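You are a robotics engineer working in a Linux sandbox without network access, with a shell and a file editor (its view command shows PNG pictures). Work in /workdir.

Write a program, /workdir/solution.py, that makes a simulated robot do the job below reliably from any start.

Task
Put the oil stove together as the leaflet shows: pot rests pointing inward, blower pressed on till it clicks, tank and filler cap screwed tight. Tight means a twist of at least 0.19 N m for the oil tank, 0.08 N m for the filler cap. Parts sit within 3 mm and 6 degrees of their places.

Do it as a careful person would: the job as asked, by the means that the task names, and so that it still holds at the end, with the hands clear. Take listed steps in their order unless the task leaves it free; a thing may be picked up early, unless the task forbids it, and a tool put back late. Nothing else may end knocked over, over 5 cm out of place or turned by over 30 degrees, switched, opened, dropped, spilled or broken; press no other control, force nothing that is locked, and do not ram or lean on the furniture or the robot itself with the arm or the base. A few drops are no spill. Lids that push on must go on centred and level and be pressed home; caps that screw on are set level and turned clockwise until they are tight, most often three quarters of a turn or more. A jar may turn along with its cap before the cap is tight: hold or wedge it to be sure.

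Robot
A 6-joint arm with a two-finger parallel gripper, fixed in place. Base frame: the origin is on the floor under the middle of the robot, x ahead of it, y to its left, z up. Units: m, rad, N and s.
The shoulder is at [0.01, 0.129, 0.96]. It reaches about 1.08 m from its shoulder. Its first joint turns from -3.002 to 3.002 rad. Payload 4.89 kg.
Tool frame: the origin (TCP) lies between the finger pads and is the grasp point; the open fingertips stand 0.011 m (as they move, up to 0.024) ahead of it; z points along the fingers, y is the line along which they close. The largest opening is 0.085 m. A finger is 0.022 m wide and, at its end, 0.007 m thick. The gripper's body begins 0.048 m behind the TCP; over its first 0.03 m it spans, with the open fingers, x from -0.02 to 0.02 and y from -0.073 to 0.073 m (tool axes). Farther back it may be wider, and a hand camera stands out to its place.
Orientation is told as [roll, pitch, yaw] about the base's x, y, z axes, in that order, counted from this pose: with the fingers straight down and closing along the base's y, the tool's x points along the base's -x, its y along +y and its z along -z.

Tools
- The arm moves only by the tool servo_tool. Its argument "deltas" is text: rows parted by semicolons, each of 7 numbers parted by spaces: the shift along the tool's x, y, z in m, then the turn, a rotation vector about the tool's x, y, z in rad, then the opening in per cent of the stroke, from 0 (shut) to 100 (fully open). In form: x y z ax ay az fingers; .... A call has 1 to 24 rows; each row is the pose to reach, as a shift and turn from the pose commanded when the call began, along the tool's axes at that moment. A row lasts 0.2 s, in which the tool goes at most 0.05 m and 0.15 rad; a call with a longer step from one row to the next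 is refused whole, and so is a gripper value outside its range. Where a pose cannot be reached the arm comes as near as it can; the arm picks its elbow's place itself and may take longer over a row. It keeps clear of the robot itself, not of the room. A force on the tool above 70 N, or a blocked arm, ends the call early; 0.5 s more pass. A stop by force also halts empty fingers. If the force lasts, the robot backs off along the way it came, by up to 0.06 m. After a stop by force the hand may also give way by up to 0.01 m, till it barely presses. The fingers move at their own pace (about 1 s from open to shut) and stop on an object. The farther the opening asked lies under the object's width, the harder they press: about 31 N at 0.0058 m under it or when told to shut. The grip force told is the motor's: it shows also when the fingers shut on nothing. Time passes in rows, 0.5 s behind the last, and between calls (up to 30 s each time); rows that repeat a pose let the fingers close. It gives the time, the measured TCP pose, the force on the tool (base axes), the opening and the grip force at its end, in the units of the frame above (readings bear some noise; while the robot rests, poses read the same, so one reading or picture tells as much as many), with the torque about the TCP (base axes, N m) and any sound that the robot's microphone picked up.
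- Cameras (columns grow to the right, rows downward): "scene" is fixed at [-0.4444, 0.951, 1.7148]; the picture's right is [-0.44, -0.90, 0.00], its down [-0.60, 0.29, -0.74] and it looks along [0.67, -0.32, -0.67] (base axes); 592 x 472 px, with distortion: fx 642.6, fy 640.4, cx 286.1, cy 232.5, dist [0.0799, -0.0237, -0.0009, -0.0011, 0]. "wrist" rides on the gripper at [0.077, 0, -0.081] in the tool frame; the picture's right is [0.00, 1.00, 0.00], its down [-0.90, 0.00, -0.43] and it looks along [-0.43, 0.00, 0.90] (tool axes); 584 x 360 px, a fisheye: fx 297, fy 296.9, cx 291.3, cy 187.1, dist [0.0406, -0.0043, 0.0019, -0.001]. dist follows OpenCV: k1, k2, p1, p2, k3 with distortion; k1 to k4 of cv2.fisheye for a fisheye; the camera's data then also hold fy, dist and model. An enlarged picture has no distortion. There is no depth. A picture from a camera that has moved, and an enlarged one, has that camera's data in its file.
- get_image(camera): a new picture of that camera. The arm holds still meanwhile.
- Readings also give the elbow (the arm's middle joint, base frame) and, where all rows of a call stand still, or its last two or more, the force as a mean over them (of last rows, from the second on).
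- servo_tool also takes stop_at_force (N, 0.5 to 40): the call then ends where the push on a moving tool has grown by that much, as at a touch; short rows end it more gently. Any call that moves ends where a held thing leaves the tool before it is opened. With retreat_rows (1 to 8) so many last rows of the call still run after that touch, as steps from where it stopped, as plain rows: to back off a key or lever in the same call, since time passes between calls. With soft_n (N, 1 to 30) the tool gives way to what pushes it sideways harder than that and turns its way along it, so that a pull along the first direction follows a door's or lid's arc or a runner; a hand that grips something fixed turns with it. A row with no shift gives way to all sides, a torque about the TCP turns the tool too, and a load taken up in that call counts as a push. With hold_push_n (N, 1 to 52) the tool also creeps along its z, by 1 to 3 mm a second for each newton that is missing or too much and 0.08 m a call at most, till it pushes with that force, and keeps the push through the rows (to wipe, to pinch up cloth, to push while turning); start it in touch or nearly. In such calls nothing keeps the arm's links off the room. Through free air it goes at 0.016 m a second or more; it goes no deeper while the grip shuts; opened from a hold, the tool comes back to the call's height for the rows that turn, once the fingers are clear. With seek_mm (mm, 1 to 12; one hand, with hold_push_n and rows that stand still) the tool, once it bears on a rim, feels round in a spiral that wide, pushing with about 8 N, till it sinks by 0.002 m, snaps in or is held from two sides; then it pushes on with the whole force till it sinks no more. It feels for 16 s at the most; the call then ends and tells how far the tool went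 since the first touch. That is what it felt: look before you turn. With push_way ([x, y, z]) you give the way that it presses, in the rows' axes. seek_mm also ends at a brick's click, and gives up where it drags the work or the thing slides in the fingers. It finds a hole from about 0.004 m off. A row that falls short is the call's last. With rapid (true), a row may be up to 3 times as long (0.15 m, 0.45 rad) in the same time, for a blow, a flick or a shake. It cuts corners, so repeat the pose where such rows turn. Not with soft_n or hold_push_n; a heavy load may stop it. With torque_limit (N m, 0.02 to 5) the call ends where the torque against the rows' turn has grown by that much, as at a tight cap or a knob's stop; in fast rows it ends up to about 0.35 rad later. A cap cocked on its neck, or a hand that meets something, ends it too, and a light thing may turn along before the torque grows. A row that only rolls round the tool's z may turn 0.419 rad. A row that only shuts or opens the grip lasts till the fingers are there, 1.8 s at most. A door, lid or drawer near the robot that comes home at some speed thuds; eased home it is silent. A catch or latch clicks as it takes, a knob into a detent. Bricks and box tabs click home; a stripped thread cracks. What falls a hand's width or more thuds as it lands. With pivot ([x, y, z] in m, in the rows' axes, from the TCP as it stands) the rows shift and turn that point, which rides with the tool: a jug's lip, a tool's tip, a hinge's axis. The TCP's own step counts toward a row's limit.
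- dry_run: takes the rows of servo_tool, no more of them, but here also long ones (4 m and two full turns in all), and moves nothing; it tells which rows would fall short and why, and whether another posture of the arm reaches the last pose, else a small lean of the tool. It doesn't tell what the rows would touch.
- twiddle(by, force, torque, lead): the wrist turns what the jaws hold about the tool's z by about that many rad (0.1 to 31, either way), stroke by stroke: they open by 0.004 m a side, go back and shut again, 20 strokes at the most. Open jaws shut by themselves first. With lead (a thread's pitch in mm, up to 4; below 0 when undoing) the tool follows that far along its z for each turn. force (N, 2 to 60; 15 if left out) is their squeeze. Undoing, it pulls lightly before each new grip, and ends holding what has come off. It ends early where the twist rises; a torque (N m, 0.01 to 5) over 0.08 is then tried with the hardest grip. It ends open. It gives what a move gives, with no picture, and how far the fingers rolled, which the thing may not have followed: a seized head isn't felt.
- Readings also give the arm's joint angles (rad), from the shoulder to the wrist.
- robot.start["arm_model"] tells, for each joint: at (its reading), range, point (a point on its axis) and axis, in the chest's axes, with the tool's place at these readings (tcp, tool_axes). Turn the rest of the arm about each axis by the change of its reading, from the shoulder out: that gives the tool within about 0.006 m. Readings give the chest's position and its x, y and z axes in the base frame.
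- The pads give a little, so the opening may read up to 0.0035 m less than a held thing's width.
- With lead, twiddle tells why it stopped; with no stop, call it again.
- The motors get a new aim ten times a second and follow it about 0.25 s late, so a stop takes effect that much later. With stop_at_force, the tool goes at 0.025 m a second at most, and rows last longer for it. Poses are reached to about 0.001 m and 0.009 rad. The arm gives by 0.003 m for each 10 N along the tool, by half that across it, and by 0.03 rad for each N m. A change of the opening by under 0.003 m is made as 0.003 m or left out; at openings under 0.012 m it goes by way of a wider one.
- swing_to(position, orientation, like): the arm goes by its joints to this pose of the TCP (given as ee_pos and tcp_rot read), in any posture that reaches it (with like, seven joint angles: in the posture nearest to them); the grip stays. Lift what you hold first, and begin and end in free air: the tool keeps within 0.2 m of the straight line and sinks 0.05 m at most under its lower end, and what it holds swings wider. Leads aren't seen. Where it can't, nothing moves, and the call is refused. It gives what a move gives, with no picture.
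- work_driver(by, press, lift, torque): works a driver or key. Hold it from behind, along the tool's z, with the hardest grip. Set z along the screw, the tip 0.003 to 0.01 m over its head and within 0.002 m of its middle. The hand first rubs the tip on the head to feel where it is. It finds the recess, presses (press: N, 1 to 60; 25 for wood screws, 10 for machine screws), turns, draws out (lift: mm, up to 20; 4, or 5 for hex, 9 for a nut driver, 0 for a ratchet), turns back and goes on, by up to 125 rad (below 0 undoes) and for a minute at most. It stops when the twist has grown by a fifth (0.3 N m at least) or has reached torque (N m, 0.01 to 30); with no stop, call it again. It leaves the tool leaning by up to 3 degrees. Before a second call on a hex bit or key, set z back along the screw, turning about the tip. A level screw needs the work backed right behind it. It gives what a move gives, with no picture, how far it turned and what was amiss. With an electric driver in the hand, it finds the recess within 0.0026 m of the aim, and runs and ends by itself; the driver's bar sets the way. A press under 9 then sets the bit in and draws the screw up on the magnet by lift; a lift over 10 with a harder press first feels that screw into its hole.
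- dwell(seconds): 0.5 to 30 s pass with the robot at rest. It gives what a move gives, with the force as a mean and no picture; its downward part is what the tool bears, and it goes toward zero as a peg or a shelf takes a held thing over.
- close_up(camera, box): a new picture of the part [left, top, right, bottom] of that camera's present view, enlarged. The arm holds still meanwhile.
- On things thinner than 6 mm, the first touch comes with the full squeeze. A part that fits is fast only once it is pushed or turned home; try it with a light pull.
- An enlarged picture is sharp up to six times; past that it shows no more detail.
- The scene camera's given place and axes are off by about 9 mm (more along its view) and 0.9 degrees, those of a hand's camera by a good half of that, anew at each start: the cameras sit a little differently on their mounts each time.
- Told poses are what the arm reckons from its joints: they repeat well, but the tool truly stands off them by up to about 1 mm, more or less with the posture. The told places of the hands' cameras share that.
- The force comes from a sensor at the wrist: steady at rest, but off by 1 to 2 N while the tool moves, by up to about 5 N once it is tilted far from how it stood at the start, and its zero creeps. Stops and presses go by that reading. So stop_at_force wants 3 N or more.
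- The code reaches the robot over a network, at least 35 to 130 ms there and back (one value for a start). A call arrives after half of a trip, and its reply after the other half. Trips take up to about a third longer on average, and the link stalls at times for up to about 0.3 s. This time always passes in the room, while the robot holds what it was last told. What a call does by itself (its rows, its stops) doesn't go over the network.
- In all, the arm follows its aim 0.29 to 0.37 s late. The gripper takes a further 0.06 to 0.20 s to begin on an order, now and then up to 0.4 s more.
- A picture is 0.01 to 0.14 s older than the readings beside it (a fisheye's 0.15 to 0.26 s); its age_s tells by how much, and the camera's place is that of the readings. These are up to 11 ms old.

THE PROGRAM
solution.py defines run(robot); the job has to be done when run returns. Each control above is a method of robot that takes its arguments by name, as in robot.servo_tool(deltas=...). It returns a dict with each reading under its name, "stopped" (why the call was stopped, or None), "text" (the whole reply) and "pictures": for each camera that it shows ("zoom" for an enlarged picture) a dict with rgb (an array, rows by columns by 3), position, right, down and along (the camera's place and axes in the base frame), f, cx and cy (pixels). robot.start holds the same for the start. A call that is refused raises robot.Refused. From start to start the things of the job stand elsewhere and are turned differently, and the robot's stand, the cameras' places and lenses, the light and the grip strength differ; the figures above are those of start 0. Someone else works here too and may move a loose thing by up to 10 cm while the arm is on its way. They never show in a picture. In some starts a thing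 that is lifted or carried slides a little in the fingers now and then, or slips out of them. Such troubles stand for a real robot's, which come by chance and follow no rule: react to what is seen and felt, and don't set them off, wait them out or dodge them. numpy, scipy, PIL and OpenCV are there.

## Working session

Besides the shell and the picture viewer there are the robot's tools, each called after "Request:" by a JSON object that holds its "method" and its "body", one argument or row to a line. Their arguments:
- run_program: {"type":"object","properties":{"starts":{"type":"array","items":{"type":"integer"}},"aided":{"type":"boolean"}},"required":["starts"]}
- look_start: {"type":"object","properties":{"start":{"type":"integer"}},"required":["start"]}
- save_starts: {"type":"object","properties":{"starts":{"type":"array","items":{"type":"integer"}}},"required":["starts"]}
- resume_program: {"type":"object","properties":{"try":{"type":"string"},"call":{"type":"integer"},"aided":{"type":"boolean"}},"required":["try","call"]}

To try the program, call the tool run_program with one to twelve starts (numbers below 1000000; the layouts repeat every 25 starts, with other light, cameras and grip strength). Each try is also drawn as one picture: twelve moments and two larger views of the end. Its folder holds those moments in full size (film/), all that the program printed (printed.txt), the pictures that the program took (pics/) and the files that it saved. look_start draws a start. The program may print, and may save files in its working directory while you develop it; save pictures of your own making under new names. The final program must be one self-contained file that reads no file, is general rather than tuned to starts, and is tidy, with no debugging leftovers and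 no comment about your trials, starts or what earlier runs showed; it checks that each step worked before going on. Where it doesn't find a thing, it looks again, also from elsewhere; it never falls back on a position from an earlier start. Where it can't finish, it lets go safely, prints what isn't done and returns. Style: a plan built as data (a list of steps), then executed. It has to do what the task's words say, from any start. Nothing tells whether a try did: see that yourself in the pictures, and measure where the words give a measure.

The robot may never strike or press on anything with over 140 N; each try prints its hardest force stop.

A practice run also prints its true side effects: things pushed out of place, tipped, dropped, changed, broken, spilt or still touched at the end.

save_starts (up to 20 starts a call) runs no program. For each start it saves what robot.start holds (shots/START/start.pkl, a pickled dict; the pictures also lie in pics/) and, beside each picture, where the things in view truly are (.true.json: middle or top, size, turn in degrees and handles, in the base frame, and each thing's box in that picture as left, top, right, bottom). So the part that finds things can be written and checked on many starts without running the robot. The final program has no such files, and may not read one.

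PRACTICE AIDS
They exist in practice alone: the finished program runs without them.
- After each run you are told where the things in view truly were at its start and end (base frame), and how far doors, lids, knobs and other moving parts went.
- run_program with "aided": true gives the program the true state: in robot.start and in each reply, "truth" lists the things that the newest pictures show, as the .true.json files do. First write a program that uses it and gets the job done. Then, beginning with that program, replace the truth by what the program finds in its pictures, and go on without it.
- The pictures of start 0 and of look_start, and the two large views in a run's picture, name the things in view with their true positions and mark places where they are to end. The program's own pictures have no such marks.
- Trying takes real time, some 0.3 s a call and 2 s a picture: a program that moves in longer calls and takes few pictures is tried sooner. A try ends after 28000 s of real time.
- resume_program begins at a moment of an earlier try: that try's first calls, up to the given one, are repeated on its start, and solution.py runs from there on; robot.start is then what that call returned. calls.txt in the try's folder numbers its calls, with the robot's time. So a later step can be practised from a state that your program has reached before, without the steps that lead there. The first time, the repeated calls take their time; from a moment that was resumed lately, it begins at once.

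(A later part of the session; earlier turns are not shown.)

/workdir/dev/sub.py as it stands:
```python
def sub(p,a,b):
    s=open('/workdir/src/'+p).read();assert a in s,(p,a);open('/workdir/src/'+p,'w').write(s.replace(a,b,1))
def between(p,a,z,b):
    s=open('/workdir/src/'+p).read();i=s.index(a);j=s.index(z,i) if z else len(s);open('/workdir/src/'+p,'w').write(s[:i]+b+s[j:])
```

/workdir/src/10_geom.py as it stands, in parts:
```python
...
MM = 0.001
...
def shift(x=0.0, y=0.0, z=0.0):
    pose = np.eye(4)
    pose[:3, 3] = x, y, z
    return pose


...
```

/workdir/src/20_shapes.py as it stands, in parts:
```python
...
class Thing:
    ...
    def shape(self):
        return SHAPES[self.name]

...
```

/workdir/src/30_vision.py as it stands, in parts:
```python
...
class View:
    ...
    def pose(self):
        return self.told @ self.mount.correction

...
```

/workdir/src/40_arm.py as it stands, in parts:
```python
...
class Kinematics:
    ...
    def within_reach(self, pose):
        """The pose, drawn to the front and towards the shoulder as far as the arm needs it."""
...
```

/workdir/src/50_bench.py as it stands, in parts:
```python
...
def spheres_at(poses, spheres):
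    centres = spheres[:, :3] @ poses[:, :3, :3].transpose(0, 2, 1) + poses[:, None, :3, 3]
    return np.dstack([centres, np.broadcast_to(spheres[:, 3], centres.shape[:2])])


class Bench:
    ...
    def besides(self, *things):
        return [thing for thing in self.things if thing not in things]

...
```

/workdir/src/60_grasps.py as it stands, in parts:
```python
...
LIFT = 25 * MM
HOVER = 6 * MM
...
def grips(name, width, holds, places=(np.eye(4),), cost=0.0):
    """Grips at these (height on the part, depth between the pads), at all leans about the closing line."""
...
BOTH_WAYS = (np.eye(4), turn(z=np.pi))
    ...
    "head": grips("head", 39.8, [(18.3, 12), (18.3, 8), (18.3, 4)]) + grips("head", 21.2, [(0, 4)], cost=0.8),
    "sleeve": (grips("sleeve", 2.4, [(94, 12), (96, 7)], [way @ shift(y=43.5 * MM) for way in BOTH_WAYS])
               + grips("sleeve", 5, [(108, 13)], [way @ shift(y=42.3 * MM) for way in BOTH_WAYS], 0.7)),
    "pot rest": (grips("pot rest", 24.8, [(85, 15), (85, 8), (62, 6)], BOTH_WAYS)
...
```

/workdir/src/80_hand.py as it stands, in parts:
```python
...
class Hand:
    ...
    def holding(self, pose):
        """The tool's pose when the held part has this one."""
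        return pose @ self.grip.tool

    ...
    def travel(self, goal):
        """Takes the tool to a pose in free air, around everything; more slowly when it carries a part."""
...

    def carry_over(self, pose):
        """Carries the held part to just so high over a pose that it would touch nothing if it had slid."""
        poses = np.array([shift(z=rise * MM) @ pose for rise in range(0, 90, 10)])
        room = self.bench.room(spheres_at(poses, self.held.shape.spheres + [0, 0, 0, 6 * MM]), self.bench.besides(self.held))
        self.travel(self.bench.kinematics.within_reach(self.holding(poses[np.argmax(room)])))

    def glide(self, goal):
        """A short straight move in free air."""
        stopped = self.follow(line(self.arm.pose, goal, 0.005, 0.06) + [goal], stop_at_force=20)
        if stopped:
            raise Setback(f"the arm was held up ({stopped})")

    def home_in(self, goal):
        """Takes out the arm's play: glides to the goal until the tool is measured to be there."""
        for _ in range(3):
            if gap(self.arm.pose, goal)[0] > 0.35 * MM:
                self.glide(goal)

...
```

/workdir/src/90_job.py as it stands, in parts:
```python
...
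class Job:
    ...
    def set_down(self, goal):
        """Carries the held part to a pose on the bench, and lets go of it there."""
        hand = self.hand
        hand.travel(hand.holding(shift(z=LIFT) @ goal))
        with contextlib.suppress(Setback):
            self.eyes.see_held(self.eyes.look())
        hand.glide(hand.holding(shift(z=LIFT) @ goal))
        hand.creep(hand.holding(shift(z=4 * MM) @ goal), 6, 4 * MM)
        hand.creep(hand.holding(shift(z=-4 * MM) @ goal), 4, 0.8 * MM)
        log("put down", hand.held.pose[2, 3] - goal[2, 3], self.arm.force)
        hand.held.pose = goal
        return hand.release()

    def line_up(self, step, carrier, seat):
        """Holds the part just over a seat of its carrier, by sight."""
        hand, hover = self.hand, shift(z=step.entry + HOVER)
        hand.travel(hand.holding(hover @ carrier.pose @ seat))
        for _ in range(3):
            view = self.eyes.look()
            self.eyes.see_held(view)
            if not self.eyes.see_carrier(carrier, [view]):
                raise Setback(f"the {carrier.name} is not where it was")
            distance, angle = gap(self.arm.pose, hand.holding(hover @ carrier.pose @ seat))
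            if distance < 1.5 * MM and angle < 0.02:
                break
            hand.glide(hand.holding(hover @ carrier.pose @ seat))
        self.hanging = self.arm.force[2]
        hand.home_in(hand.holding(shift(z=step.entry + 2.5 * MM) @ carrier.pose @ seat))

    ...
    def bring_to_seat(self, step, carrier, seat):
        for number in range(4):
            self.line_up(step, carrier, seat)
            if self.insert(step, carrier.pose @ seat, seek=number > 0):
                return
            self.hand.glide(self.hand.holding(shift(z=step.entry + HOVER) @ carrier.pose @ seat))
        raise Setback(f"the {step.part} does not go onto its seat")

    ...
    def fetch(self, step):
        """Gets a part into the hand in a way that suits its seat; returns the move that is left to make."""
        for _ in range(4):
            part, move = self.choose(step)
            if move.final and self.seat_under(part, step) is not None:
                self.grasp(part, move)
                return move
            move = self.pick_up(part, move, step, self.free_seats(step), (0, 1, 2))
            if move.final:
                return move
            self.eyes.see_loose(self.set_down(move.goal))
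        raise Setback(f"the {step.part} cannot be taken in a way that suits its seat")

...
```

```bash
cd /workdir; cat src/10_geom.py src/40_arm.py; cat tp.py; cat dev/log.py
```

```text
"""Puts the oil stove together in the order of its leaflet.

The parts are found and measured by fitting their known shapes to the pictures of the hand's
camera.  Each step of PLAN brings one part upright into the hand, lines it up over its seat by
sight, seats it by feel, and looks at the result.  Poses are 4x4 matrices; units are m, rad, N.
"""
import contextlib
import functools
import itertools
from dataclasses import dataclass

import cv2
import numpy as np
from numpy.linalg import inv, norm
from scipy.ndimage import maximum_filter, uniform_filter
from scipy.spatial import ConvexHull, cKDTree
from scipy.spatial.transform import Rotation

MM = 0.001
DEG = np.pi / 180


class Setback(Exception):
    """Something did not go as planned; the step can be taken up again."""


# ------------------------------------------------------------------------------------ geometry

def shift(x=0.0, y=0.0, z=0.0):
    pose = np.eye(4)
    pose[:3, 3] = x, y, z
    return pose


def turn(x=0.0, y=0.0, z=0.0):
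    """The rotation with this rotation vector."""
    pose = np.eye(4)
    pose[:3, :3] = Rotation.from_rotvec([x, y, z]).as_matrix()
    return pose


def about_vertical(point, angle):
    """The motion that turns things about the vertical through a point."""
    return shift(*point) @ turn(z=angle) @ shift(*-point)


def apply(pose, points):
    return points @ pose[:3, :3].T + pose[:3, 3]


def rotation_vector(pose):
    return Rotation.from_matrix(pose[..., :3, :3]).as_rotvec()


def gap(first, second):
    """Distance and angle between two poses."""
    step = inv(first) @ second
    return norm(step[:3, 3]), norm(rotation_vector(step))


def line(start, end, step=0.04, angle_step=0.12):
    """Poses on the straight way from start (left out) to end."""
    distance, angle = gap(start, end)
    count = max(1, int(np.ceil(max(distance / step, angle / angle_step))))
    whole = inv(start) @ end
    return [start @ shift(*whole[:3, 3] * part) @ turn(*rotation_vector(whole) * part)
            for part in np.arange(1, count + 1) / count]


def resample(poses, step, angle_step):
    """The way through these poses (the first left out) in steps no longer than this."""
    return [pose for start, end in zip(poses, poses[1:]) for pose in line(start, end, step, angle_step)]


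def lean(pose):
    """Angle between a pose's z axis and the vertical."""
    return np.arccos(np.clip(pose[2, 2], -1, 1))


def heading(pose):
    return np.arctan2(pose[1, 0], pose[0, 0])


FINGERS_DOWN = np.diag([-1.0, 1.0, -1.0, 1.0])


# ----------------------------------------------------------------------------------------- arm

STROKE = 0.085
ARM_GIVE = 0.3 * MM  # for each newton


def fingertip(opening):
    """How far the fingertips stand ahead of the TCP."""
    return -0.033 + np.sqrt(0.057 ** 2 - (opening / 2 - 0.0057) ** 2)


class Kinematics:
    """Closed-form kinematics of the arm in its elbow-up posture, for stacks of poses."""

    def __init__(self, start):
        model = start["arm_model"]
        joints = [0, 1, 3, 4, 5, 6]
        points = np.array(model["point"])[joints]
        self.origin = points[0] + start["chest position"]
        self.range = np.array(model["range"])[joints] + [0.08, -0.08]
        self.range[0] = -1.95, 2.1  # turned farther, the shoulder would meet the robot's body
        self.range[4:] = (0.4, 2.48), (-2.85, 2.85)  # bent farther, the open fingers would meet the wrist
        across = np.array(model["axis"][1])
        offsets = np.diff(points, axis=0)
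        aside = offsets @ across
        self.upper, self.fore = norm(offsets - np.outer(aside, across), axis=1)[1:3]
        self.forearm_aside, self.wrist_aside = aside[:3].sum(), aside[:4].sum()
        self.wrist = norm(offsets[4, :2])
        self.hand = norm(points[5] - model["tcp"]) + abs(offsets[4, 2])

    @staticmethod
    def wrist_axes(yaw, pitch, roll):
        return Rotation.from_euler("ZYX", np.c_[yaw, pitch, roll]).as_matrix()

    def solve(self, poses):
        """Joint angles for these poses, and which of the poses are within reach."""
        poses = np.reshape(poses, (-1, 4, 4))
        along = poses[:, :3, 2]
        centre = poses[:, :3, 3] - self.hand * along - self.origin
        out = np.sqrt(np.maximum(norm(centre[:, :2], axis=1) ** 2 - self.wrist_aside ** 2, 1e-6))
        yaw = np.arctan2(centre[:, 1], centre[:, 0]) - np.arctan2(self.wrist_aside, out)
        ahead = along[:, 0] * np.cos(yaw) + along[:, 1] * np.sin(yaw)
        aside = along[:, 1] * np.cos(yaw) - along[:, 0] * np.sin(yaw)
        pitch, roll = np.arctan2(-ahead, -along[:, 2]), np.arcsin(np.clip(aside, -1, 1))
        x, z = out - self.wrist * np.cos(pitch), centre[:, 2] + self.wrist * np.sin(pitch)
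        cosine = (x * x + z * z - self.upper ** 2 - self.fore ** 2) / (2 * self.upper * self.fore)
        elbow = np.arccos(np.clip(cosine, -1, 1))
        shoulder = np.arctan2(x, z) - np.arctan2(self.fore * np.sin(elbow),
                                                 self.upper + self.fore * np.cos(elbow))
        rest = self.wrist_axes(yaw, pitch, roll).transpose(0, 2, 1) @ (poses @ FINGERS_DOWN)[:, :3, :3]
        angles = np.c_[yaw, shoulder, elbow, shoulder + elbow - pitch, np.pi / 2 - roll,
                       -np.arctan2(rest[:, 1, 0], rest[:, 0, 0])]
        within = ((angles > self.range[:, 0]) & (angles < self.range[:, 1])).all(axis=1)
        off_body = (x > 0.22) & (norm(poses[:, :2, 3] - self.origin[:2], axis=1) > 0.28)
        return angles, within & off_body

    def within_reach(self, pose):
        """The pose, drawn to the front and towards the shoulder as far as the arm needs it."""
        yaw = self.solve(pose)[0][0, 0]
        pose = about_vertical(self.origin, np.clip(yaw, *self.range[0] * 0.995) - yaw) @ pose
        poses = np.tile(pose, (60, 1, 1))
        inward = self.origin[:2] - pose[:2, 3]
        poses[:, :2, 3] += np.outer(np.arange(60) * 5 * MM, inward / norm(inward))
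        return poses[np.argmax(self.solve(poses)[1])]

    def facing(self, point):
        """The frame at a point whose x axis leads away from the robot."""
        x, y = point[:2] - self.origin[:2]
        return shift(*point) @ turn(z=np.arctan2(y, x))

    def links(self, angles):
        """Places of the elbow and the three wrist joints, and the poses of the tool."""
        yaw, shoulder, elbow, wrist, roll, spin = angles.T
        pitch, zero = shoulder + elbow - wrist, 0 * yaw
        first = np.c_[self.upper * np.sin(shoulder), zero + self.forearm_aside, self.upper * np.cos(shoulder)]
        second = first + self.fore * np.c_[np.sin(shoulder + elbow), zero, np.cos(shoulder + elbow)]
        third = second + [0, self.wrist_aside - self.forearm_aside, 0]
        fourth = third + self.wrist * np.c_[np.cos(pitch), zero, -np.sin(pitch)]
        places = np.stack([first, second, third, fourth], axis=1)
        places = places @ self.wrist_axes(yaw, zero, zero).transpose(0, 2, 1) + self.origin
        poses = np.tile(np.eye(4), (len(angles), 1, 1))
        poses[:, :3, :3] = (self.wrist_axes(yaw, pitch, np.pi / 2 - roll) @ self.wrist_axes(-spin, zero, zero)
                            @ FINGERS_DOWN[:3, :3])
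        poses[:, :3, 3] = places[:, 3] + self.hand * poses[:, :3, 2]
        return places, poses

    def sweep(self, start, end):
        """Poses on the way from start to end along which all joints turn evenly."""
        first, last = self.solve([start, end])[0]
        poses = self.links(np.linspace(first, last, 241))[1]
        steps = inv(poses[:-1]) @ poses[1:]
        effort = np.maximum(norm(steps[:, :3, 3], axis=1) / 0.04, norm(rotation_vector(steps), axis=1) / 0.12)
        effort = np.r_[0, np.cumsum(effort)]
        marks = np.linspace(0, effort[-1], int(effort[-1]) + 2)[1:-1]
        return [*poses[np.searchsorted(effort, marks)], end]


class Arm:
    """Moves the tool and keeps the newest readings."""

    def __init__(self, robot):
        self.robot = robot
        self.kinematics = Kinematics(robot.start)
        self.grip, self.heard = STROKE, ""
        self.note(robot.start)

    def note(self, reply):
        self.pose = shift(*reply["ee_pos"])
        self.pose[:3, :3] = Rotation.from_euler("xyz", reply["tcp_rot"]).as_matrix()
        self.pose = self.pose @ FINGERS_DOWN
        self.opening = reply["opening"]
        self.force = np.array(reply.get("mean force", reply["ft_force"]), float)
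        self.torque = np.array(reply["wrist_torque"], float)
        self.text = reply["text"]
        self.heard += "".join(row for row in reply["text"].splitlines() if row.startswith("heard"))
        return reply["stopped"] or ("out of reach" if "out of reach" in reply["text"] else None)

    def follow(self, poses, **options):
        """Takes the tool through these poses; returns why it stopped early, or None."""
        origin, percent = self.pose, float(np.clip(100 * self.grip / STROKE, 0, 100))
        for first in range(0, len(poses), 24):
            batch = poses[first:first + 24]
            steps = inv(origin) @ np.array(batch)
            rows = np.c_[steps[:, :3, 3], rotation_vector(steps), np.full(len(steps), percent)]
            deltas = "; ".join(" ".join(f"{value:.5f}" for value in row) for row in rows)
            stopped = self.note(self.robot.servo_tool(deltas=deltas, **options))
            if stopped:
                return stopped
            origin = batch[-1]
        return None

        self.grip = opening
        self.follow([self.pose])

    def rest(self, seconds=0.5):
        self.note(self.robot.dwell(seconds=seconds))

exec(open('/workdir/load.py').read())
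import json,sys
def log(*a,**k): pass
def save(*a): pass
def clock(j): return ''
def tail(j): return ''
class R:
    Refused=KeyError
class FE:
    def __getattr__(s,n): return lambda *a,**k: True
def make(s):
    S=pickle.load(open(f'shots/{s}/start.pkl','rb'));r=R();r.start=S;j=Job(r);B=j.bench;j.eyes=FE();j.txt=[];j.rows=0
    tr={}
    for f in glob.glob(f'shots/{s}/**/*.true.json',recursive=True):
        t=json.load(open(f));t=t if isinstance(t,list) else t['things']
        for x in t: tr[(x['name'],tuple(x['centre']))]=x
    B.things=true_things(tr.values())
    xy=np.array([t.centre[:2] for t in B.things]);h=cv2.convexHull(xy.astype(np.float32))
    B.inner=np.array([p for p in itertools.product(np.arange(-1,1,.02),repeat=2) if cv2.pointPolygonTest(h,p,False)>0])
    def follow(poses,**o):
        a,w=B.kinematics.solve(np.array(poses))
        if not w.all() and ((a[:,4]>2.54).any() or (a[:,2]<.05).any() or (abs(a[:,5])>2.95).any()): j.txt.append('OUT:'+sys._getframe(2).f_code.co_name+sys._getframe(3).f_code.co_name)
        j.arm.pose=poses[-1];j.arm.opening=j.hand.grip.width if j.hand.held else j.arm.grip;j.arm.heard='snap';j.rows+=len(poses)
    j.arm.follow=follow;j.hand.pull_holds=lambda h:True;j.hand.twist_on=lambda p:0
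    w=j.hand.wring;j.hand.wring=lambda *a:w(*a) or True
    j.hand.tighten=lambda *a:j.hand.open() and 1
    g=j.grasp
    def grasp(part,m):
        tl=lambda p:int(round(np.arccos(np.clip(-(p@m.grip.tool)[2,2],-1,1))/DEG))
        j.txt.append('%s%d>%d%s%s'%(part.name[:2],tl(m.source),tl(m.goal),'(%d)'%(m.stroke/DEG) if m.stroke else '','|' if m.final else ','));g(part,m);j.goal=m.goal
    j.grasp=grasp
    def seated(part,carrier,seat,views): part.pose=carrier.pose@seat;return True
    j.eyes.see_seated=seated
    return j
if __name__=='__main__':
  TRIES=2
  for s in map(int,sys.argv[1:]):
    j=make(s);t0=time.time();ok=[j.do(st) for st in PLAN];j.finish()
    print(s,all(ok),' '.join(j.txt),j.rows,'%.0fs'%(time.time()-t0),flush=True)


import pickle, time, sys
_saved=set();_n=[0];JOB=[None];_t0=time.time();_F=open('log.txt','w')
def _fmt(a):
    if isinstance(a,np.ndarray):
        if a.shape==(4,4): return '<%s mm %s deg>'%(' '.join('%.1f'%x for x in a[:3,3]*1000),' '.join('%.1f'%x for x in rotation_vector(a)/DEG))
        return '['+' '.join('%.3g'%x for x in a.ravel())+']'
    if isinstance(a,(float,np.floating)): return '%.4g'%a
    return str(a)
_print=print
def print(*a):
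    _print(*a);_print('!!',*a,file=_F,flush=True)
def log(*args,view=None):
    tag=''
    if view is not None:
        _n[0]+=1;tag=' #%d'%_n[0]
        im=view.rgb[...,::-1].copy();things=JOB[0].bench.things
        for t in things:
            tr=Tracing(t,view,[o for o in things if o is not t],400)
            if len(tr.points)<3: continue
            tr.update(np.eye(4));off,st=tr.match(2.)
            for p,o,s in zip(tr.pixels,off,st): cv2.circle(im,tuple(np.round(p*16).astype(int)),14,(0,255,0) if abs(o)<1.5 and s>.2 else (0,0,255),-1,cv2.LINE_AA,4)
        cv2.imwrite('o%03d.jpg'%_n[0],im)
    _print(' '.join(_fmt(a) for a in args)+tag,file=_F,flush=True)
def save(job,name):
    h=job.hand;g=h.grip
    if name in _saved: return
    _saved.add(name)
    pickle.dump(dict(things=[(t.name,t.pose,PLAN.index(t.step) if t.step else None,t.seat) for t in job.bench.things],z=job.bench.z,inner=job.bench.inner,hue=job.eyes.hue,ahead=job.eyes.ahead,mount=job.eyes.mount.correction,held=job.bench.things.index(h.held) if h.held else None,grip=g and (g.tool,g.width),g=job.arm.grip,start={k:v for k,v in job.arm.robot.start.items()}),open(name,'wb'))
def restore(robot,name):
    S=pickle.load(open(name,'rb'));robot.start=S['start'];job=Job(robot);JOB[0]=job
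    job.bench.things=[Thing(t[0],t[1],None if t[2] is None else PLAN[t[2]],*t[3:]) for t in S['things']]
    job.bench.z,job.bench.inner,job.eyes.hue,job.eyes.mount.correction=S['z'],S['inner'],S['hue'],S['mount']
    job.eyes.ahead=S.get('ahead',job.eyes.ahead)
    job.arm.grip=S['g'];job.arm.rest()
    if S['held'] is not None: h=job.hand;h.held=job.bench.things[S['held']];h.grip=Grip(h.held.name,*S['grip'][:2])
    return job
def tail(job):
    return ' | '.join(l for l in job.arm.text.split('\n') if not l.startswith(('clock','ee_pos','tcp_rot','ft_force','wrist_torque','opening','grasp_force','joint','elbow','chest','mean force')))[:260]
def tru(robot,*names):
    r=robot.get_image(camera='scene')
    log('   truth',[(t['name'],t['centre'],t['yaw'],t['tilt']) for t in r.get('truth',[]) if any(n in t['name'] for n in names)])
def clock(job):
    return job.arm.text.split('clock')[1].split('\n')[0]
_T=open('trace.txt','w');_follow=Arm.follow
def _traced(self,poses,**o):
    r=_follow(self,poses,**o);e=poses[-1]
    _print(self.text.split('clock')[1].split('\n')[0],sys._getframe(2).f_code.co_name,sys._getframe(3).f_code.co_name,len(poses),{k:v for k,v in o.items() if k!='push_way'} or '',_fmt(self.pose),'err',_fmt((self.pose[:3,3]-e[:3,3])*1000),'%.1fdeg'%(gap(self.pose,e)[1]/DEG),_fmt(self.force),_fmt(self.torque),self.opening,' | '.join(l for l in self.text.split('\n') if not l.startswith(('clock','ee_pos','tcp_rot','ft_force','wrist_torque','opening','grasp_force','joint','elbow','chest','mean force')))[:260],file=_T,flush=True)
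    return r
Arm.follow=_traced
```

```bash
cd /workdir; cat > /tmp/p5.py <<'EOF'
from sub import *
between('80_hand.py','    def carry_over(','    def glide(','''    def carry_over(self, pose):
        """Carries the held part to just so high over a pose that it would touch nothing if it had slid."""
        poses = np.array([shift(z=rise * MM) @ pose for rise in range(0, 90, 10)])
        room = self.bench.room(spheres_at(poses, self.held.shape.spheres), self.bench.besides(self.held))
        self.travel(self.bench.kinematics.within_reach(self.holding(poses[np.argmax(room)])))

''')
sub('80_hand.py','    def home_in(','''    def come_down(self, goal):
        """Glides across to above a pose, and only then down to it."""
        height = self.arm.pose[2, 3] - goal[2, 3]
        if height > 5 * MM:
            self.glide(self.bench.kinematics.within_reach(shift(z=height) @ goal))
        self.glide(goal)

    def home_in(''')
sub('90_job.py','''        hand.travel(hand.holding(hover @ carrier.pose @ seat))
        for _ in range(3):''','''        for _ in range(4):''')
sub('90_job.py','''            hand.glide(hand.holding(hover @ carrier.pose @ seat))
        self.hanging''','''            hand.come_down(hand.holding(hover @ carrier.pose @ seat))
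        self.hanging''')
sub('90_job.py','''        for number in range(4):
            self.line_up(''','''        self.hand.carry_over(shift(z=step.entry + HOVER) @ carrier.pose @ seat)
        for number in range(4):
            self.line_up(''')
sub('90_job.py','hand.glide(hand.holding(shift(z=LIFT) @ goal))','hand.come_down(hand.holding(shift(z=LIFT) @ goal))')
sub('60_grasps.py','''    "sleeve": (grips("sleeve", 2.4, [(94, 12), (96, 7)], [way @ shift(y=43.5 * MM) for way in BOTH_WAYS])
''','''    "sleeve": (grips("sleeve", 2.4, [(94, 12)], [way @ shift(y=43.5 * MM) for way in BOTH_WAYS])
               + grips("sleeve", 2.4, [(96, 7)], [way @ shift(y=43.5 * MM) for way in BOTH_WAYS], 0.4)
''')
EOF
PYTHONPATH=dev python /tmp/p5.py; ./mk.sh dev/log.py; nproc; free -g | head -2; cat load.py | head -30; (for r in "0 1 2 3 4 5" "6 7 8 9 10 11" "12 13 14 15 16 17" "18 19 20 21 22 23 24"; do OMP_NUM_THREADS=1 python tp.py $r > "/tmp/tp_${r%% *}.txt" 2>&1 & done; wait); cat /tmp/tp_0.txt /tmp/tp_6.txt /tmp/tp_12.txt /tmp/tp_18.txt
```

```text
2
               total        used        free      shared  buff/cache   available
Mem:               3           0           3           0           0           3
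import glob,pickle,time
for f in sorted(glob.glob('/workdir/src/*.py')): exec(compile(open(f).read(),f,'exec'))
np.set_printoptions(precision=4,suppress=True,linewidth=200)
from mont import mont
NAMES={'stove base':'base','air riser':'riser','brass burner head':'head','flame sleeve':'sleeve','pot rest':'pot rest','battery blower':'blower','oil tank':'tank','filler cap':'cap','pot rest block':'block','leaflet':'leaflet'}
def true_things(tr):
    out=[]
    for t in tr:
        n=NAMES[t['name']];yaw=t['yaw']*DEG+np.pi*(n=='pot rest')
        if n=='leaflet': out.append(Thing(n,shift(*t['centre'][:2],0.74)@turn(z=yaw+np.pi/2)@shift(-.0945)));continue
        out.append(Thing(n,shift(*t['centre'][:2],0.74)@turn(z=yaw)@shift(-SHAPES[n].centre[0])@stance(n,LYING if t['tilt']>45 else UPRIGHT)))
    return out
def draw(view,things,others=None):
    im=view.rgb[...,::-1].copy()
    for t in things:
        tr=Tracing(t,view,[o for o in (others or things) if o is not t],400)
        if len(tr.points)<3: continue
        tr.update(np.eye(4));off,st=tr.match(2.)
        for p,o,s in zip(tr.pixels,off,st): cv2.circle(im,tuple(np.round(p*16).astype(int)),14,(0,255,0) if abs(o)<1.5 and s>.2 else (0,0,255),-1,cv2.LINE_AA,4)
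    return im
0 True ri0>0| he0>0| sl30>30| po0>0| po0>0| po0>0| po0>0| bl40>50, bl0>0| ta33>60, ta0>0(315)| ca0>0(315)| 1606 83s
1 True po40>40, ri0>0| he0>0| sl30>30| po10>10| po0>0| po0>0| po0>0| bl0>0, bl52>40| ta50>40, ta0>0(315)| ca0>0(315)| 1817 81s
2 True ri0>0| he0>0| sl0>0| po30>30| po0>0| po0>0| po0>0| bl60>30| ta10>18, ta52>40, ta0>0(315)| ca10>10(165)| 1617 72s
3 True ri0>0| he0>0| sl0>0| po10>10| po0>0| po0>0| po0>0| bl50>40| ta60>30(270)| ca0>0(315)| 1424 51s
4 True ri10>10| he0>0| sl0>0| po10>10| po0>0| po0>0| po0>0| bl42>50| ta60>30(285)| ca0>0(315)| 1428 42s
5 True ri0>0| he0>0| sl0>0| po20>20| po0>0| po0>0| po0>0| bl33>60| ta61>30(285)| ca0>0(315)| 1411 25s
6 True ri0>0| he10>10| sl0>0| po10>10| po0>0| po0>0| po0>0| bl33>60| ta61>30(119)| ca0>0(315)| 1423 59s
7 True ri10>10| he0>0| sl10>10| po0>0| po0>0| po0>0| po0>0| bl33>60| ta41>60, ta0>0(315)| ca0>0(315)| 1600 54s
8 True ri0>0| he0>0| sl0>0| po0>0| po0>0| po0>0| po0>0| bl30>60, bl10>10| ta61>30(285)| ca10>10(315)| 1495 48s
9 True ri0>0| he0>0| sl0>0| po0>0| po0>0| po0>0| po0>0| bl60>30| ta60>30(300)| ca10>10(315)| 1427 54s
10 True ri0>0| he0>0| sl0>0| po0>0| po0>0| po0>0| po0>0| bl33>60| ta60>30(300)| ca0>0(315)| 1513 57s
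11 True ri0>0| he0>0| sl0>0| po50>50| po0>0| po0>0| po0>0| bl50>40| ta50>40, ta0>0(315)| ca0>0(315)| 1551 55s
12 True ta41>33, ri0>0| he0>0| sl0>0| po0>0| po0>0| po0>0| po0>0| bl41>60| ta60>30(285)| ca0>0(315)| 1534 75s
13 True ri0>0| he0>0| sl30>30| po0>0| po0>0| po0>0| po0>0| bl15>0, bl52>40| ta40>50, ta0>0(315)| ca0>0(315)| 1598 76s
14 True ri10>10| he0>0| sl0>0| po0>0| po0>0| po0>0| po0>0| bl60>30| ta50>40, ta0>0(315)| ca0>0(315)| 1536 64s
15 True ri20>20| he0>0| sl10>10| po0>0| po0>0| po0>0| po40>40, po0>0| bl50>40| ta30>60, ta0>0(315)| ca0>0(315)| 1652 57s
16 True ri0>0| he0>0| sl0>0| po0>0| po0>0| po0>0| po40>40, po0>0| bl60>30| ta61>30(119)| ca0>0(315)| 1474 56s
17 True ri10>10| he0>0| sl0>0| po0>0| po0>0| po0>0| po60>30| bl50>40| ta60>30(300)| ca0>0(300)| 1437 29s
18 True ri0>0| he0>0| sl0>0| po0>0| po0>0| po0>0| po0>0| bl33>60| ta61>30(135)| ca20>20(105)| 1323 52s
19 True ri0>0| he0>0| sl0>0| po30>30| po0>0| po0>0| po0>0| bl60>30| ta33>60, ta10>10(165)| ca10>10(150)| 1384 53s
20 True ri0>0| he0>0| sl0>0| po0>0| po0>0| po0>0| po0>0| bl40>50| ta60>30(239)| ca0>0(315)| 1445 44s
21 True ri0>0| he20>20| sl0>0| po20>20| po0>0| po0>0| po0>0| bl33>60| ta40>50, ta0>0(315)| ca0>0(315)| 1492 64s
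22 True ri10>10| he0>0| sl30>30| po0>0| po10>10| po0>0| po0>0| bl52>40| ta40>50, ta0>0(315)| ca0>0(315)| 1562 54s
23 True ri0>0| he0>0| sl0>0| po30>30| po0>0| po0>0| po0>0| bl40>50| ta61>30(270)| ca0>0(315)| 1455 43s
24 True ri0>0| he0>0| sl0>0| po0>0| po0>0| po0>0| po0>0| bl61>30| ta60>30(195)| ca0>0(315)| 1340 38s
```

```bash
cd /workdir; cat dev/stress.py; cat dev/e7.py; cat dev/sum.sh; cat dev/show.sh; ls runs | tail -30; grep -l "lost" runs/0{30,33,35,37}*/log.txt runs/0{30,33,35,37}*/*/log.txt 2>/dev/null | head -30
```

```text
_travel=Hand.travel;_dropped=set()
def _stress(self,goal):
    job=JOB[0]
    if self.held and job.step not in _dropped and job.step.part==self.held.name and job.step.title[:10] not in ('pot rest 2','pot rest 3'):
        _dropped.add(job.step)
        way=resample([self.arm.pose,*self.bench.route(self.arm.pose,goal,self.arm.grip,self.held)],0.025,0.12)
        rng=np.random.default_rng(int(abs(goal[0,3])*1e6));k=int(rng.uniform(.05,.85)*len(way))+1
        self.follow(way[:k]);part,self.held=self.held,None;self.bench.things.remove(part)
        log('DROP',part.name,k,len(way),part.pose)
        self.arm.grip=self.grip.opening;self.arm.follow((way[k:]+way[-1:]*3)[:3]);self.arm.rest(1.0)
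        tru(self.arm.robot,part.name.split()[-1])
        raise Setback(f"the {part.name} was dropped on purpose")
    return _travel(self,goal)
Hand.travel=_stress
def run(robot):
    global TRIES;TRIES=5
    job=Job(robot);JOB[0]=job
    if job.begin():
        for step in PLAN:
            if job.free_seats(step): print('RESULT',step.title[:12],job.do(step))
            job.finish()
        job.inspect()
    job.finish()
_p2=print
def print(*a):
    if a[0]=='RESULT' and not a[2]: _print(*a)
    _print('!!',*a,file=_F,flush=True)

def run(robot):
    global TRIES;TRIES=3
    RUN,I=@ARGS@
    job=restore(robot,'/workdir/runs/%s/state%d.pkl'%(RUN,I))
    job.unchecked=set();step=PLAN[I]
    for p in job.bench.named(step.part):
        if not p.step: job.bench.things.remove(p)
    point=job.arm.pose[:3,3];job.let_go(step)
    job.eyes.look_for_things(point,step.part,job.free_seats(step))
    print(job.do(step))
#!/bin/bash
# brief summary of the logs of a run
for d in "$@"; do echo "$d: $(grep -c . $d/log.txt) lines; $(grep -e '^pushed' -e '^remote' -e '^lost' -e '^gone' $d/log.txt | cut -c1-70 | tr '\n' ';')"; grep '^!!' $d/log.txt | uniq -c | cut -c1-150; done
#!/bin/bash
# show.sh dir pattern nlines
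grep -m1 -A${3:-30} -e "$2" runs/$1/log.txt | cut -c1-${4:-170} | grep -v -e ^gripped -e ^confirm | awk '/^(snug|pull)/{printf "%s ",$2;next}1'
033_start72
033_start73
033_start74
033_start75
033_start76
033_start77
034_start13
034_start17
034_start2
034_start20
034_start3
034_start9
035_start78
035_start79
035_start80
035_start81
035_start82
035_start83
035_start84
035_start85
036_start0
036_start7
037_start86
037_start87
037_start88
037_start89
037_start90
037_start91
037_start92
037_start93
runs/030_start54/log.txt
runs/030_start61/log.txt
runs/030_start63/log.txt
runs/035_start82/log.txt
runs/035_start83/log.txt
runs/037_start86/log.txt
runs/037_start89/log.txt
```

```bash
cd /workdir; cat src/20_shapes.py
```

```text
# -------------------------------------------------------------------------------------- shapes
# Shapes are drawn in mm, as stacks of rings.  A part's frame is at its foot with z up, as it
# sits on the finished stove.  The base's x points to the valve, a pot rest's x along its fin.

def outline(corners, phase=0.0):
    angles = phase + np.arange(corners) * 2 * np.pi / corners
    return np.c_[np.cos(angles), np.sin(angles)]


def square(half, rounding=0.0):
    corners = outline(4, np.pi / 4) * np.sqrt(2) * (half - rounding)
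    if not rounding:
        return corners
    return np.repeat(corners, 3, axis=0) + rounding * outline(8)[[0, 1, 2, 2, 3, 4, 4, 5, 6, 6, 7, 0]]


def loft(section, profile, place=np.eye(4)):
    """The solid swept by a section as it is scaled and raised by the profile's (scale, z)."""
    return apply(place, np.array([np.c_[section * scale, np.full(len(section), z)] for scale, z in profile]))


def lathe(profile, x=0.0):
    return loft(outline(40) * 1.002, profile, shift(x))


def prism(section, low, high, place=np.eye(4)):
    middle = np.mean(section, axis=0)
    return loft(section - middle, [(0, low), (1, low), (1, high), (0, high)], place @ shift(*middle))


def plate(corners, half_thickness):
    """A flat piece with these (x, z) corners."""
    return prism(np.array(corners, float), -half_thickness, half_thickness, turn(x=90 * DEG))


def pipe(start, end, radius):
    way = np.subtract(end, start)
    place = shift(*start) @ turn(z=np.arctan2(way[1], way[0])) @ turn(y=np.arccos(way[2] / norm(way)))
    return prism(outline(8) * radius, 0, norm(way), place)


def thinned(points, spacing):
    """Indices of one point from each cube of this size."""
    return np.unique(np.floor(points / spacing), axis=0, return_index=True)[1]


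class Shape:
    """Faces, edge samples and surface points of a rigid thing made of (paint, solid) pieces.

    Pieces without paint only count as obstacles.
    """

    def __init__(self, *pieces):
        self.solids = [solid * MM for paint, solid in pieces if paint]
        faces, edges, skin, paints = [], [], [], []
        for paint, solid in pieces:
            rings, onward = solid * MM, np.roll(solid * MM, -1, axis=1)
            quads = np.stack([rings[:-1], onward[:-1], onward[1:], rings[1:]], axis=2)
            normals = np.cross(quads[:, :, 2] - quads[:, :, 0], quads[:, :, 3] - quads[:, :, 1])
            normals /= norm(normals, axis=2, keepdims=True)
            skin.append(np.vstack([self.cover(quad) for quad in quads.reshape(-1, 4, 3)]))
            paints += [paint] * len(skin[-1])
            if paint:
                faces.append(np.concatenate([quads, normals[:, :, None]], axis=2).reshape(-1, 5, 3))
                for ends, axis in ((rings[1:], 1), (onward[:-1], 0)):
                    edge = np.stack([rings[:-1], ends, normals, np.roll(normals, 1, axis)], axis=2)
                    edges.append(edge.reshape(-1, 4, 3))
        faces, edges, skin = np.vstack(faces), np.vstack(edges), np.vstack(skin)
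        self.quads, self.normals = faces[:, :4], faces[:, 4]
        keep = thinned(skin, 3.5 * MM)
        self.skin, self.paints = skin[keep], np.array(paints)[keep]
        self.corners = np.vstack([solid.reshape(-1, 3) for solid in self.solids])
        self.centre = (self.corners.min(axis=0) + self.corners.max(axis=0)) / 2
        self.radius = norm(self.corners - self.centre, axis=1).max()
        self.hub = self.skin[self.paints == max(set(paints), key=paints.count)].mean(axis=0) * [0, 0, 1]
        self.tree = cKDTree(self.skin)
        self.spheres = np.pad(self.skin[thinned(self.skin, 9 * MM)], ((0, 0), (0, 1)), constant_values=1 * MM)

        lengths, bends = norm(edges[:, 1] - edges[:, 0], axis=1), np.sum(edges[:, 2] * edges[:, 3], axis=1)
        spacing = min(self.radius / 50, 2 * MM)
        counts = np.where((lengths > 1e-6) & (bends < 0.9999), np.ceil(lengths / spacing), 0).astype(int)
        edges = np.repeat(edges, counts, axis=0)
        parts = np.concatenate([(np.arange(count) + 0.5) / count for count in counts if count])
        self.edge_ways = edges[:, 1] - edges[:, 0]
        self.edge_points = edges[:, 0] + parts[:, None] * self.edge_ways
        self.edge_sides = edges[:, 2:]
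        self.edge_sharp = np.repeat(bends < 0.64, counts)

    @staticmethod
    def cover(quad):
        a, b, c, d = quad
        across = np.linspace(0, 1, int(max(norm(b - a), norm(c - d)) / (3 * MM)) + 2)[:, None, None]
        along = np.linspace(0, 1, int(norm(d - a) / (3 * MM)) + 2)[None, :, None]
        return ((a + (b - a) * across) * (1 - along) + (d + (c - d) * across) * along).reshape(-1, 3)

    def distances(self, points, limits):
        """Distance of the points from the surface; exact only where it is under their limits."""
        found = norm(points - np.clip(points, self.tree.mins, self.tree.maxes), axis=1)
        found[found < limits] = self.tree.query(points[found < limits], eps=0.03)[0]
        return found

    def contours(self, eye):
        """Indices of the edge samples that are outlines or creases as seen from the eye."""
        facing = np.einsum("nij,nj->ni", self.edge_sides, eye - self.edge_points) > 0
        return np.flatnonzero((facing[:, 0] != facing[:, 1]) | (self.edge_sharp & facing[:, 0]))

    def hides(self, eye, points):
        """Which of the points this shape hides from the eye."""
        rays = points - eye
        lengths = norm(rays, axis=1)
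        near = norm(np.cross(rays, self.centre - eye), axis=1) < self.radius * lengths
        hidden = np.zeros(len(points), bool)
        if near.any():
            depths = np.sum((self.quads[:, 0] - eye) * self.normals, axis=1)
            quads, normals, rays = self.quads[depths < 0] - eye, self.normals[depths < 0], rays[near]
            hit = depths[depths < 0] / np.minimum(rays @ normals.T, -1e-12) < 1 - 1.5 * MM / lengths[near, None]
            for corner in range(4):
                hit &= rays @ np.cross(quads[:, corner - 1], quads[:, corner]).T <= 1e-15
            hidden[near] = hit.any(axis=1)
        return hidden


def base_shape():
    socket = [(0, 25), (1, 25), (1, 85), (0.85, 85), (0.85, 26), (0, 26)]
    feed = [(165, 10, 80), (120, 45, 66), (60, 45, 57), (35, 35, 50)]
    return Shape(
        ("grey", prism(square(12.5, 2), -190, 190, shift(z=12.5) @ turn(y=90 * DEG))),
        ("grey", prism(square(12.5, 2), -115, 115, shift(z=12.5) @ turn(x=90 * DEG))),
        ("grey", lathe([(0, 25), (50, 25), (50, 70), (45.6, 70), (45.6, 30), (11, 30), (11, 47), (9.1, 50), (0, 50)])),
        *[("grey", loft(square(12.3, 1.5), socket, shift(*84 * way))) for way in outline(4)],
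        ("grey", lathe([(0, 25), (19, 25), (19, 29), (14, 29), (14, 46.3), (12, 50), (0, 50)], -165)),
        ("grey", lathe([(0, 25), (8, 25), (8, 68), (0, 68)], 165)),
        ("brass", prism(outline(6, 30 * DEG) * 12, 68, 93, shift(165))),
        ("brass", lathe([(0, 93), (3.9, 93), (3.9, 101), (0, 101)], 165)),
        *[("", pipe(start, end, 4)) for start, end in zip(feed, feed[1:])])


def tube_shape(inner, outer, height):
    return Shape(("grey", lathe([(inner, 0), (outer, 0), (outer, height), (inner, height), (inner, 0)])))


SHAPES = {
    "base": base_shape(),
    "leaflet": Shape(("paper", plate([(0, 2), (3, 0), (137, 265), (134, 267)], 210)),
                     ("", plate([(0, 0), (193, 0), (136, 260), (130, 260)], 200))),
    "block": Shape(("wood", prism(square(1) * [120, 35], 0, 36))),
    "sleeve": tube_shape(42.4, 44.8, 108),
    "tank": Shape(("red", lathe([(0, 0), (28, 0), (28, 74.6), (26.9, 76), (12.8, 83), (0, 83)])),
                  ("grey", lathe([(0, 83), (11.8, 83), (11.8, 93.6), (0, 93.6)]))),
    "blower": Shape(("grey", lathe([(14.5, 0), (20, 0), (20, 23), (14.5, 23), (14.5, 0)])),
                    ("blue", lathe([(0, 23), (20, 23), (27, 30), (27, 81.5), (25.5, 84), (0, 84)]))),
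    "head": Shape(("brass", lathe([(0, 0), (9.6, 0), (10.6, 1.5), (10.6, 13.7), (19.9, 13.7), (19.9, 22.9),
                                   (13.9, 26), (7, 26.8), (0, 27)]))),
    "pot rest": Shape(("grey", loft(square(9.75), [(0, 0), (0.77, 0), (1, 2.4), (1, 31.7), (0, 31.7)])),
                      ("grey", loft(square(12.4, 2), [(0, 31.7), (0.96, 31.7), (1, 32.2), (1, 100.5), (0.9, 102),
                                                      (0, 102)])),
                      ("grey", plate([(-12.3, 102), (12.4, 102), (12.4, 110), (-12.3, 110)], 2.9)),
                      ("grey", plate([(12.4, 76.4), (56, 98.2), (56, 110), (12.4, 110)], 2.9))),
    "riser": tube_shape(11.7, 15, 70),
    "cap": Shape(("grey", lathe([(0, 12), (12.5, 12), (12.5, 0), (17.1, 0), (17.1, 14.1), (16.2, 15), (0, 15)]))),
}
FIXTURES = ("base", "leaflet", "block")
REVERSIBLE = ("riser", "sleeve")  # both of their ends are alike
COUNTS = {name: 4 if name == "pot rest" else 1 for name in SHAPES}
BASE_FEET = 2 * MM

# The ways in which a thing can rest on the bench, as turns from upright.
UPRIGHT, LYING, INVERTED = np.eye(4), turn(y=90 * DEG), turn(y=180 * DEG)
RESTING = {
    "base": [UPRIGHT], "leaflet": [UPRIGHT], "block": [UPRIGHT],
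    "sleeve": [UPRIGHT, LYING],
    "tank": [UPRIGHT, LYING, INVERTED],
    "blower": [UPRIGHT, LYING, INVERTED],
    "head": [UPRIGHT, turn(y=54 * DEG), LYING, INVERTED],
    "pot rest": [UPRIGHT, turn(x=90 * DEG), turn(x=-90 * DEG), turn(y=-90 * DEG), turn(y=64 * DEG)],
    "riser": [UPRIGHT, LYING],
    "cap": [UPRIGHT, LYING, INVERTED],
}


def is_round(name):
    return name not in FIXTURES + ("pot rest",)


def stance(name, resting):
    """The pose of a thing that rests so on the plane z = 0, the middle of its axis over the origin."""
    shape = SHAPES[name]
    x, y, _ = apply(resting, shape.centre * [0, 0, 1])
    return shift(-x, -y, BASE_FEET * (name == "base") - apply(resting, shape.corners)[:, 2].min()) @ resting


def end_for_end(name, poses):
    return poses @ shift(*2 * SHAPES[name].centre) @ INVERTED


def headings(name, resting, count):
    """The turns about the vertical that make a difference to a thing resting so."""
    if is_round(name) and abs(resting[2, 2]) > 0.99:
        return [0.0]
    return np.arange(count) * 2 * np.pi / count


@dataclass(eq=False)
class Thing:
    name: str
    pose: np.ndarray
    step: object = None      # the step that has put it on the stove
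    seat: np.ndarray = None  # its place there, in the frame of the thing that carries it

    @property
    def shape(self):
        return SHAPES[self.name]

    @property
    def centre(self):
        return apply(self.pose, self.shape.centre)


@functools.cache
def hand_spheres(opening):
    """The hand as spheres (x, y, z, radius) in the tool's frame: the fingers, and the rest."""
    half, tip = opening / 2 / MM, fingertip(opening) / MM

    def rod(start, end, count, xs, radius):
        return [(x, side * y, z, radius) for y, z in np.linspace(start, end, count) for x in xs for side in (1, -1)]

    fingers = (rod((half + 3.6, tip - 3.5), (half + 3.6, tip - 34), 6, (-7.5, -2.5, 2.5, 7.5), 3.6)
               + rod((half + 9, tip - 12), (half + 9, tip - 36), 4, (-4.5, 4.5), 5.8)
               + rod((half + 7, tip - 45), (14, -77), 5, (-12, 0, 12), 7)
               + rod((half + 25, tip - 49), (55 + half / 4, -63 - half * 0.58), 5, (-7, 7), 8)
               + rod((11, -70), (22, -90), 2, (0,), 21))
    body = (rod((20, -118), (20, -118), 1, (-20, 20), 18) + rod((6, -97), (6, -112), 2, (-42,), 18)
            + [(81, 0, -102, 23), (55, 0, -116, 15), (0, 0, -140, 42), (0, 0, -172, 44), (0, 0, -205, 46)])
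    return np.array(fingers) * MM, np.array(body) * MM
```

```bash
cd /workdir; for r in 030_start54 030_start61 030_start63 035_start82 035_start83 037_start86 037_start89; do echo "=== $r"; grep -e '^lost' -e '^found' runs/$r/log.txt | awk '/^lost/{p=1} p' | grep -v -E '^found [a-z ]+ (True|False)$' | cut -c1-150 | head -12; done; grep -h -B1 -A0 "left the tool" runs/03[57]*/trace.txt | cut -c1-330 | head -20
```

```text
=== 030_start54
lost <196.8 700.9 877.3 mm 0.8 0.3 72.7 deg> stopped in row 9: the held thing left the tool; the commanded pose is now the measured one 0 heard: thud
found sleeve <91.3 764.4 783.4 mm -103.4 38.8 103.3 deg>
=== 030_start61
lost <378.4 636.5 794.0 mm -14.4 -8.5 74.2 deg> stopped in row 5: the held thing left the tool; the commanded pose is now the measured one 0.0455 hear
found tank <539.1 587.6 767.5 mm 81.4 60.5 -81.4 deg>
=== 030_start63
lost <388.1 785.6 882.3 mm 45.3 -81.2 44.9 deg> stopped in row 7: the held thing left the tool; the commanded pose is now the measured one 0.0461 hear
found tank <468.6 839.2 768.2 mm 94.1 49.1 -94.1 deg>
lost <357.4 764.8 849.3 mm 24.8 -35.6 -37.3 deg> stopped in row 4: the held thing left the tool; the commanded pose is now the measured one 0.0461 hea
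found tank <137.9 924.6 768.7 mm 59.8 74.9 -59.7 deg>
lost <275.6 912.5 1015.0 mm 51.2 48.0 -20.0 deg> stopped in row 11: the held thing left the tool; the commanded pose is now the measured one 0.0461 he
found tank <622.8 954.8 768.4 mm -12.1 89.4 12.1 deg>
=== 035_start82
lost <138.3 -816.1 780.9 mm 0.4 -0.2 164.2 deg> stopped in row 10: the held thing left the tool; the commanded pose is now the measured one 0.0152 
found pot rest False <89.2 -842.7 751.8 mm 40.8 -83.2 40.8 deg>
lost <74.8 -845.0 777.1 mm 22.2 -88.2 22.2 deg> stopped in row 8: the held thing left the tool; the commanded pose is now the measured one 0.0152 
found pot rest False <77.8 -839.0 751.6 mm 27.4 -87.0 27.4 deg>
lost <78.1 -838.5 775.5 mm 27.4 -86.7 27.2 deg> stopped in row 6: the held thing left the tool; the commanded pose is now the measured one 0.0144 
found pot rest False <77.6 -839.8 751.8 mm 27.3 -87.0 27.3 deg>
=== 035_start83
lost <500.8 903.3 811.0 mm 104.4 15.9 -137.2 deg> stopped in row 11: the held thing left the tool; the commanded pose is now the measured one 0.046 he
found tank False <437.5 954.6 766.3 mm 119.0 16.3 -118.9 deg>
lost <437.8 955.2 791.9 mm 118.9 16.0 -118.6 deg> None 0.0483 heard: snap
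found tank False <427.8 948.0 765.5 mm 119.0 16.2 -119.0 deg>
=== 037_start86
lost <683.1 501.6 854.5 mm -0.7 0.3 30.5 deg> stopped in row 7: the held thing left the tool; the commanded pose is now the measured one 0 
found tank False <188.3 867.2 767.4 mm 102.2 40.2 -102.2 deg>
=== 037_start89
lost <256.5 633.8 795.5 mm 0.2 0.2 63.7 deg> stopped in row 7: the held thing left the tool; the commanded pose is now the measured one 0.03 
found head False <229.1 629.5 747.3 mm 12.7 53.0 -25.0 deg>
lost <249.1 624.3 790.8 mm 13.8 47.7 -15.7 deg> stopped in row 5: the held thing left the tool; the commanded pose is now the measured one 0.0304 
found head False <230.9 639.7 747.3 mm -37.1 44.9 72.8 deg>
lost <502.8 467.0 931.4 mm 0.1 -0.1 -59.0 deg> stopped in row 19: the held thing left the tool; the commanded pose is now the measured one 0.0145 hear
found pot rest False <503.8 467.6 746.7 mm 33.8 57.6 -54.0 deg>
lost <264.3 705.8 796.8 mm -35.3 2.5 62.2 deg> stopped in row 5: the held thing left the tool; the commanded pose is now the measured one 0.0459 heard
found tank False <440.5 737.3 767.1 mm -80.9 61.1 80.8 deg>
lost <248.3 782.7 796.5 mm -18.2 47.7 -171.0 deg> stopped in row 24: the held thing left the tool; the commanded pose is now the measured one 0.0459 h
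found tank False <543.3 1084.6 767.1 mm 41.1 83.0 -41.1 deg>
: 345.4 creep lift 6 {'stop_at_force': 14} <39.6 -825.9 857.0 mm -30.9 -177.3 0.4 deg> err [-0.8 1.11e-13 -0.3] 0.1deg [0 0.5 -2.4] [-0.06 0 -0.03] 0.0248 
: 349.9 travel line_up 40  <139.3 -816.4 874.5 mm -24.7 -178.0 0.6 deg> err [-336 -134 -51.2] 14.3deg [-0.3 0.5 0.5] [-0.11 -0.06 0] 0.0152 stopped in row 10: the held thing left the tool; the commanded pose is now the measured one
--
: 442.9 creep lift 6 {'stop_at_force': 14} <50.7 -891.4 793.4 mm 79.5 -161.2 -0.5 deg> err [2.78e-14 0.4 -0.7] 0.1deg [0 -0.3 -2.3] [0.04 0 -0.01] 0.0248 
: 446.7 travel set_down 47  <20.5 -874.3 794.2 mm 43.8 -174.4 -0.4 deg> err [116 -161 0.425] 130.6deg [-0.7 -1.2 0] [0.16 -0.1 0] 0.0152 stopped in row 8: the held thing left the tool; the commanded pose is now the measured one
--
: 499.4 shut take 1  <27.5 -874.2 768.6 mm 53.9 -171.5 -0.2 deg> err [0.1 0 0.2] 0.0deg [-0.02 -0.43 -0.17] [0.04 0.05 0.03] 0.0248 
: 501.2 creep lift 6 {'stop_at_force': 14} <27.3 -874.0 793.3 mm 53.9 -171.5 -0.2 deg> err [-0.2 0.2 -0.3] 0.0deg [0.2 -0.2 -0.3] [0.03 0.04 0] 0.0144 stopped in row 6: the held thing left the tool; the commanded pose is now the measured one
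--
: 522.8 creep lift 5 {'stop_at_force': 14} <330.4 949.3 796.6 mm -140.5 -5.2 -77.7 deg> err [0.3 1.11e-13 -1.2] 0.4deg [9.9 -2.4 -4.4] [0.17 0.63 0.72] 0.0552 
: 528.0 travel line_up 51  <431.2 886.7 836.7 mm -158.4 -14.2 -64.7 deg> err [-29.4 424 -86.9] 75.5deg [7.4 -1 -1.6] [0.11 0.63 0.3] 0.046 stopped in row 11: the held thing left the tool; the commanded pose is now the measured one
--
: 575.3 creep lift 6 {'stop_at_force': 14} <365.8 935.1 798.0 mm -148.2 -20.6 -85.8 deg> err [-0.3 0.3 0.6] 0.1deg [9.7 -1.9 -1.5] [0.22 0.46 0.57] 0.0483 
: 576.3 withdraw let_go 3  <345.9 929.6 808.2 mm -147.8 -20.7 -85.9 deg> err [5.17 1.43 -4.75] 0.3deg [10.1 -2.5 -1.7] [0.19 0.53 0.63] 0.0403 stopped in row 3: the held thing left the tool; the commanded pose is now the measured one
--
: 221.7 travel line_up 31  <653.0 614.5 959.7 mm -49.7 172.6 1.7 deg> err [-6.05 10.8 28.6] 2.2deg [-14.6 22.6 45.8] [0.46 0.54 0.19] 0.0061 
: 223.8 travel set_down 19  <661.6 540.1 967.7 mm 47.2 -173.3 2.4 deg> err [28.4 85.8 89.5] 0.9deg [-0.1 1 -1.7] [-0.14 0.01 0] 0.0 stopped in row 7: the held thing left the tool; the commanded pose is now the measured one
--
: 168.2 creep lift 5 {'stop_at_force': 14} <182.3 642.4 792.8 mm 106.2 -145.2 0.1 deg> err [0.8 -0.1 -0.3] 0.0deg [0.1 -0.4 -1.5] [0.04 0 -0.02] 0.0396 
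: 172.0 travel line_up 19  <256.7 634.0 824.3 mm 94.8 -152.7 -0.3 deg> err [-168 52.5 -52] 20.1deg [-0.4 -0.1 0.2] [-0.02 -0.06 -0.01] 0.03 stopped in row 7: the held thing left the tool; the commanded pose is now the measured one
```

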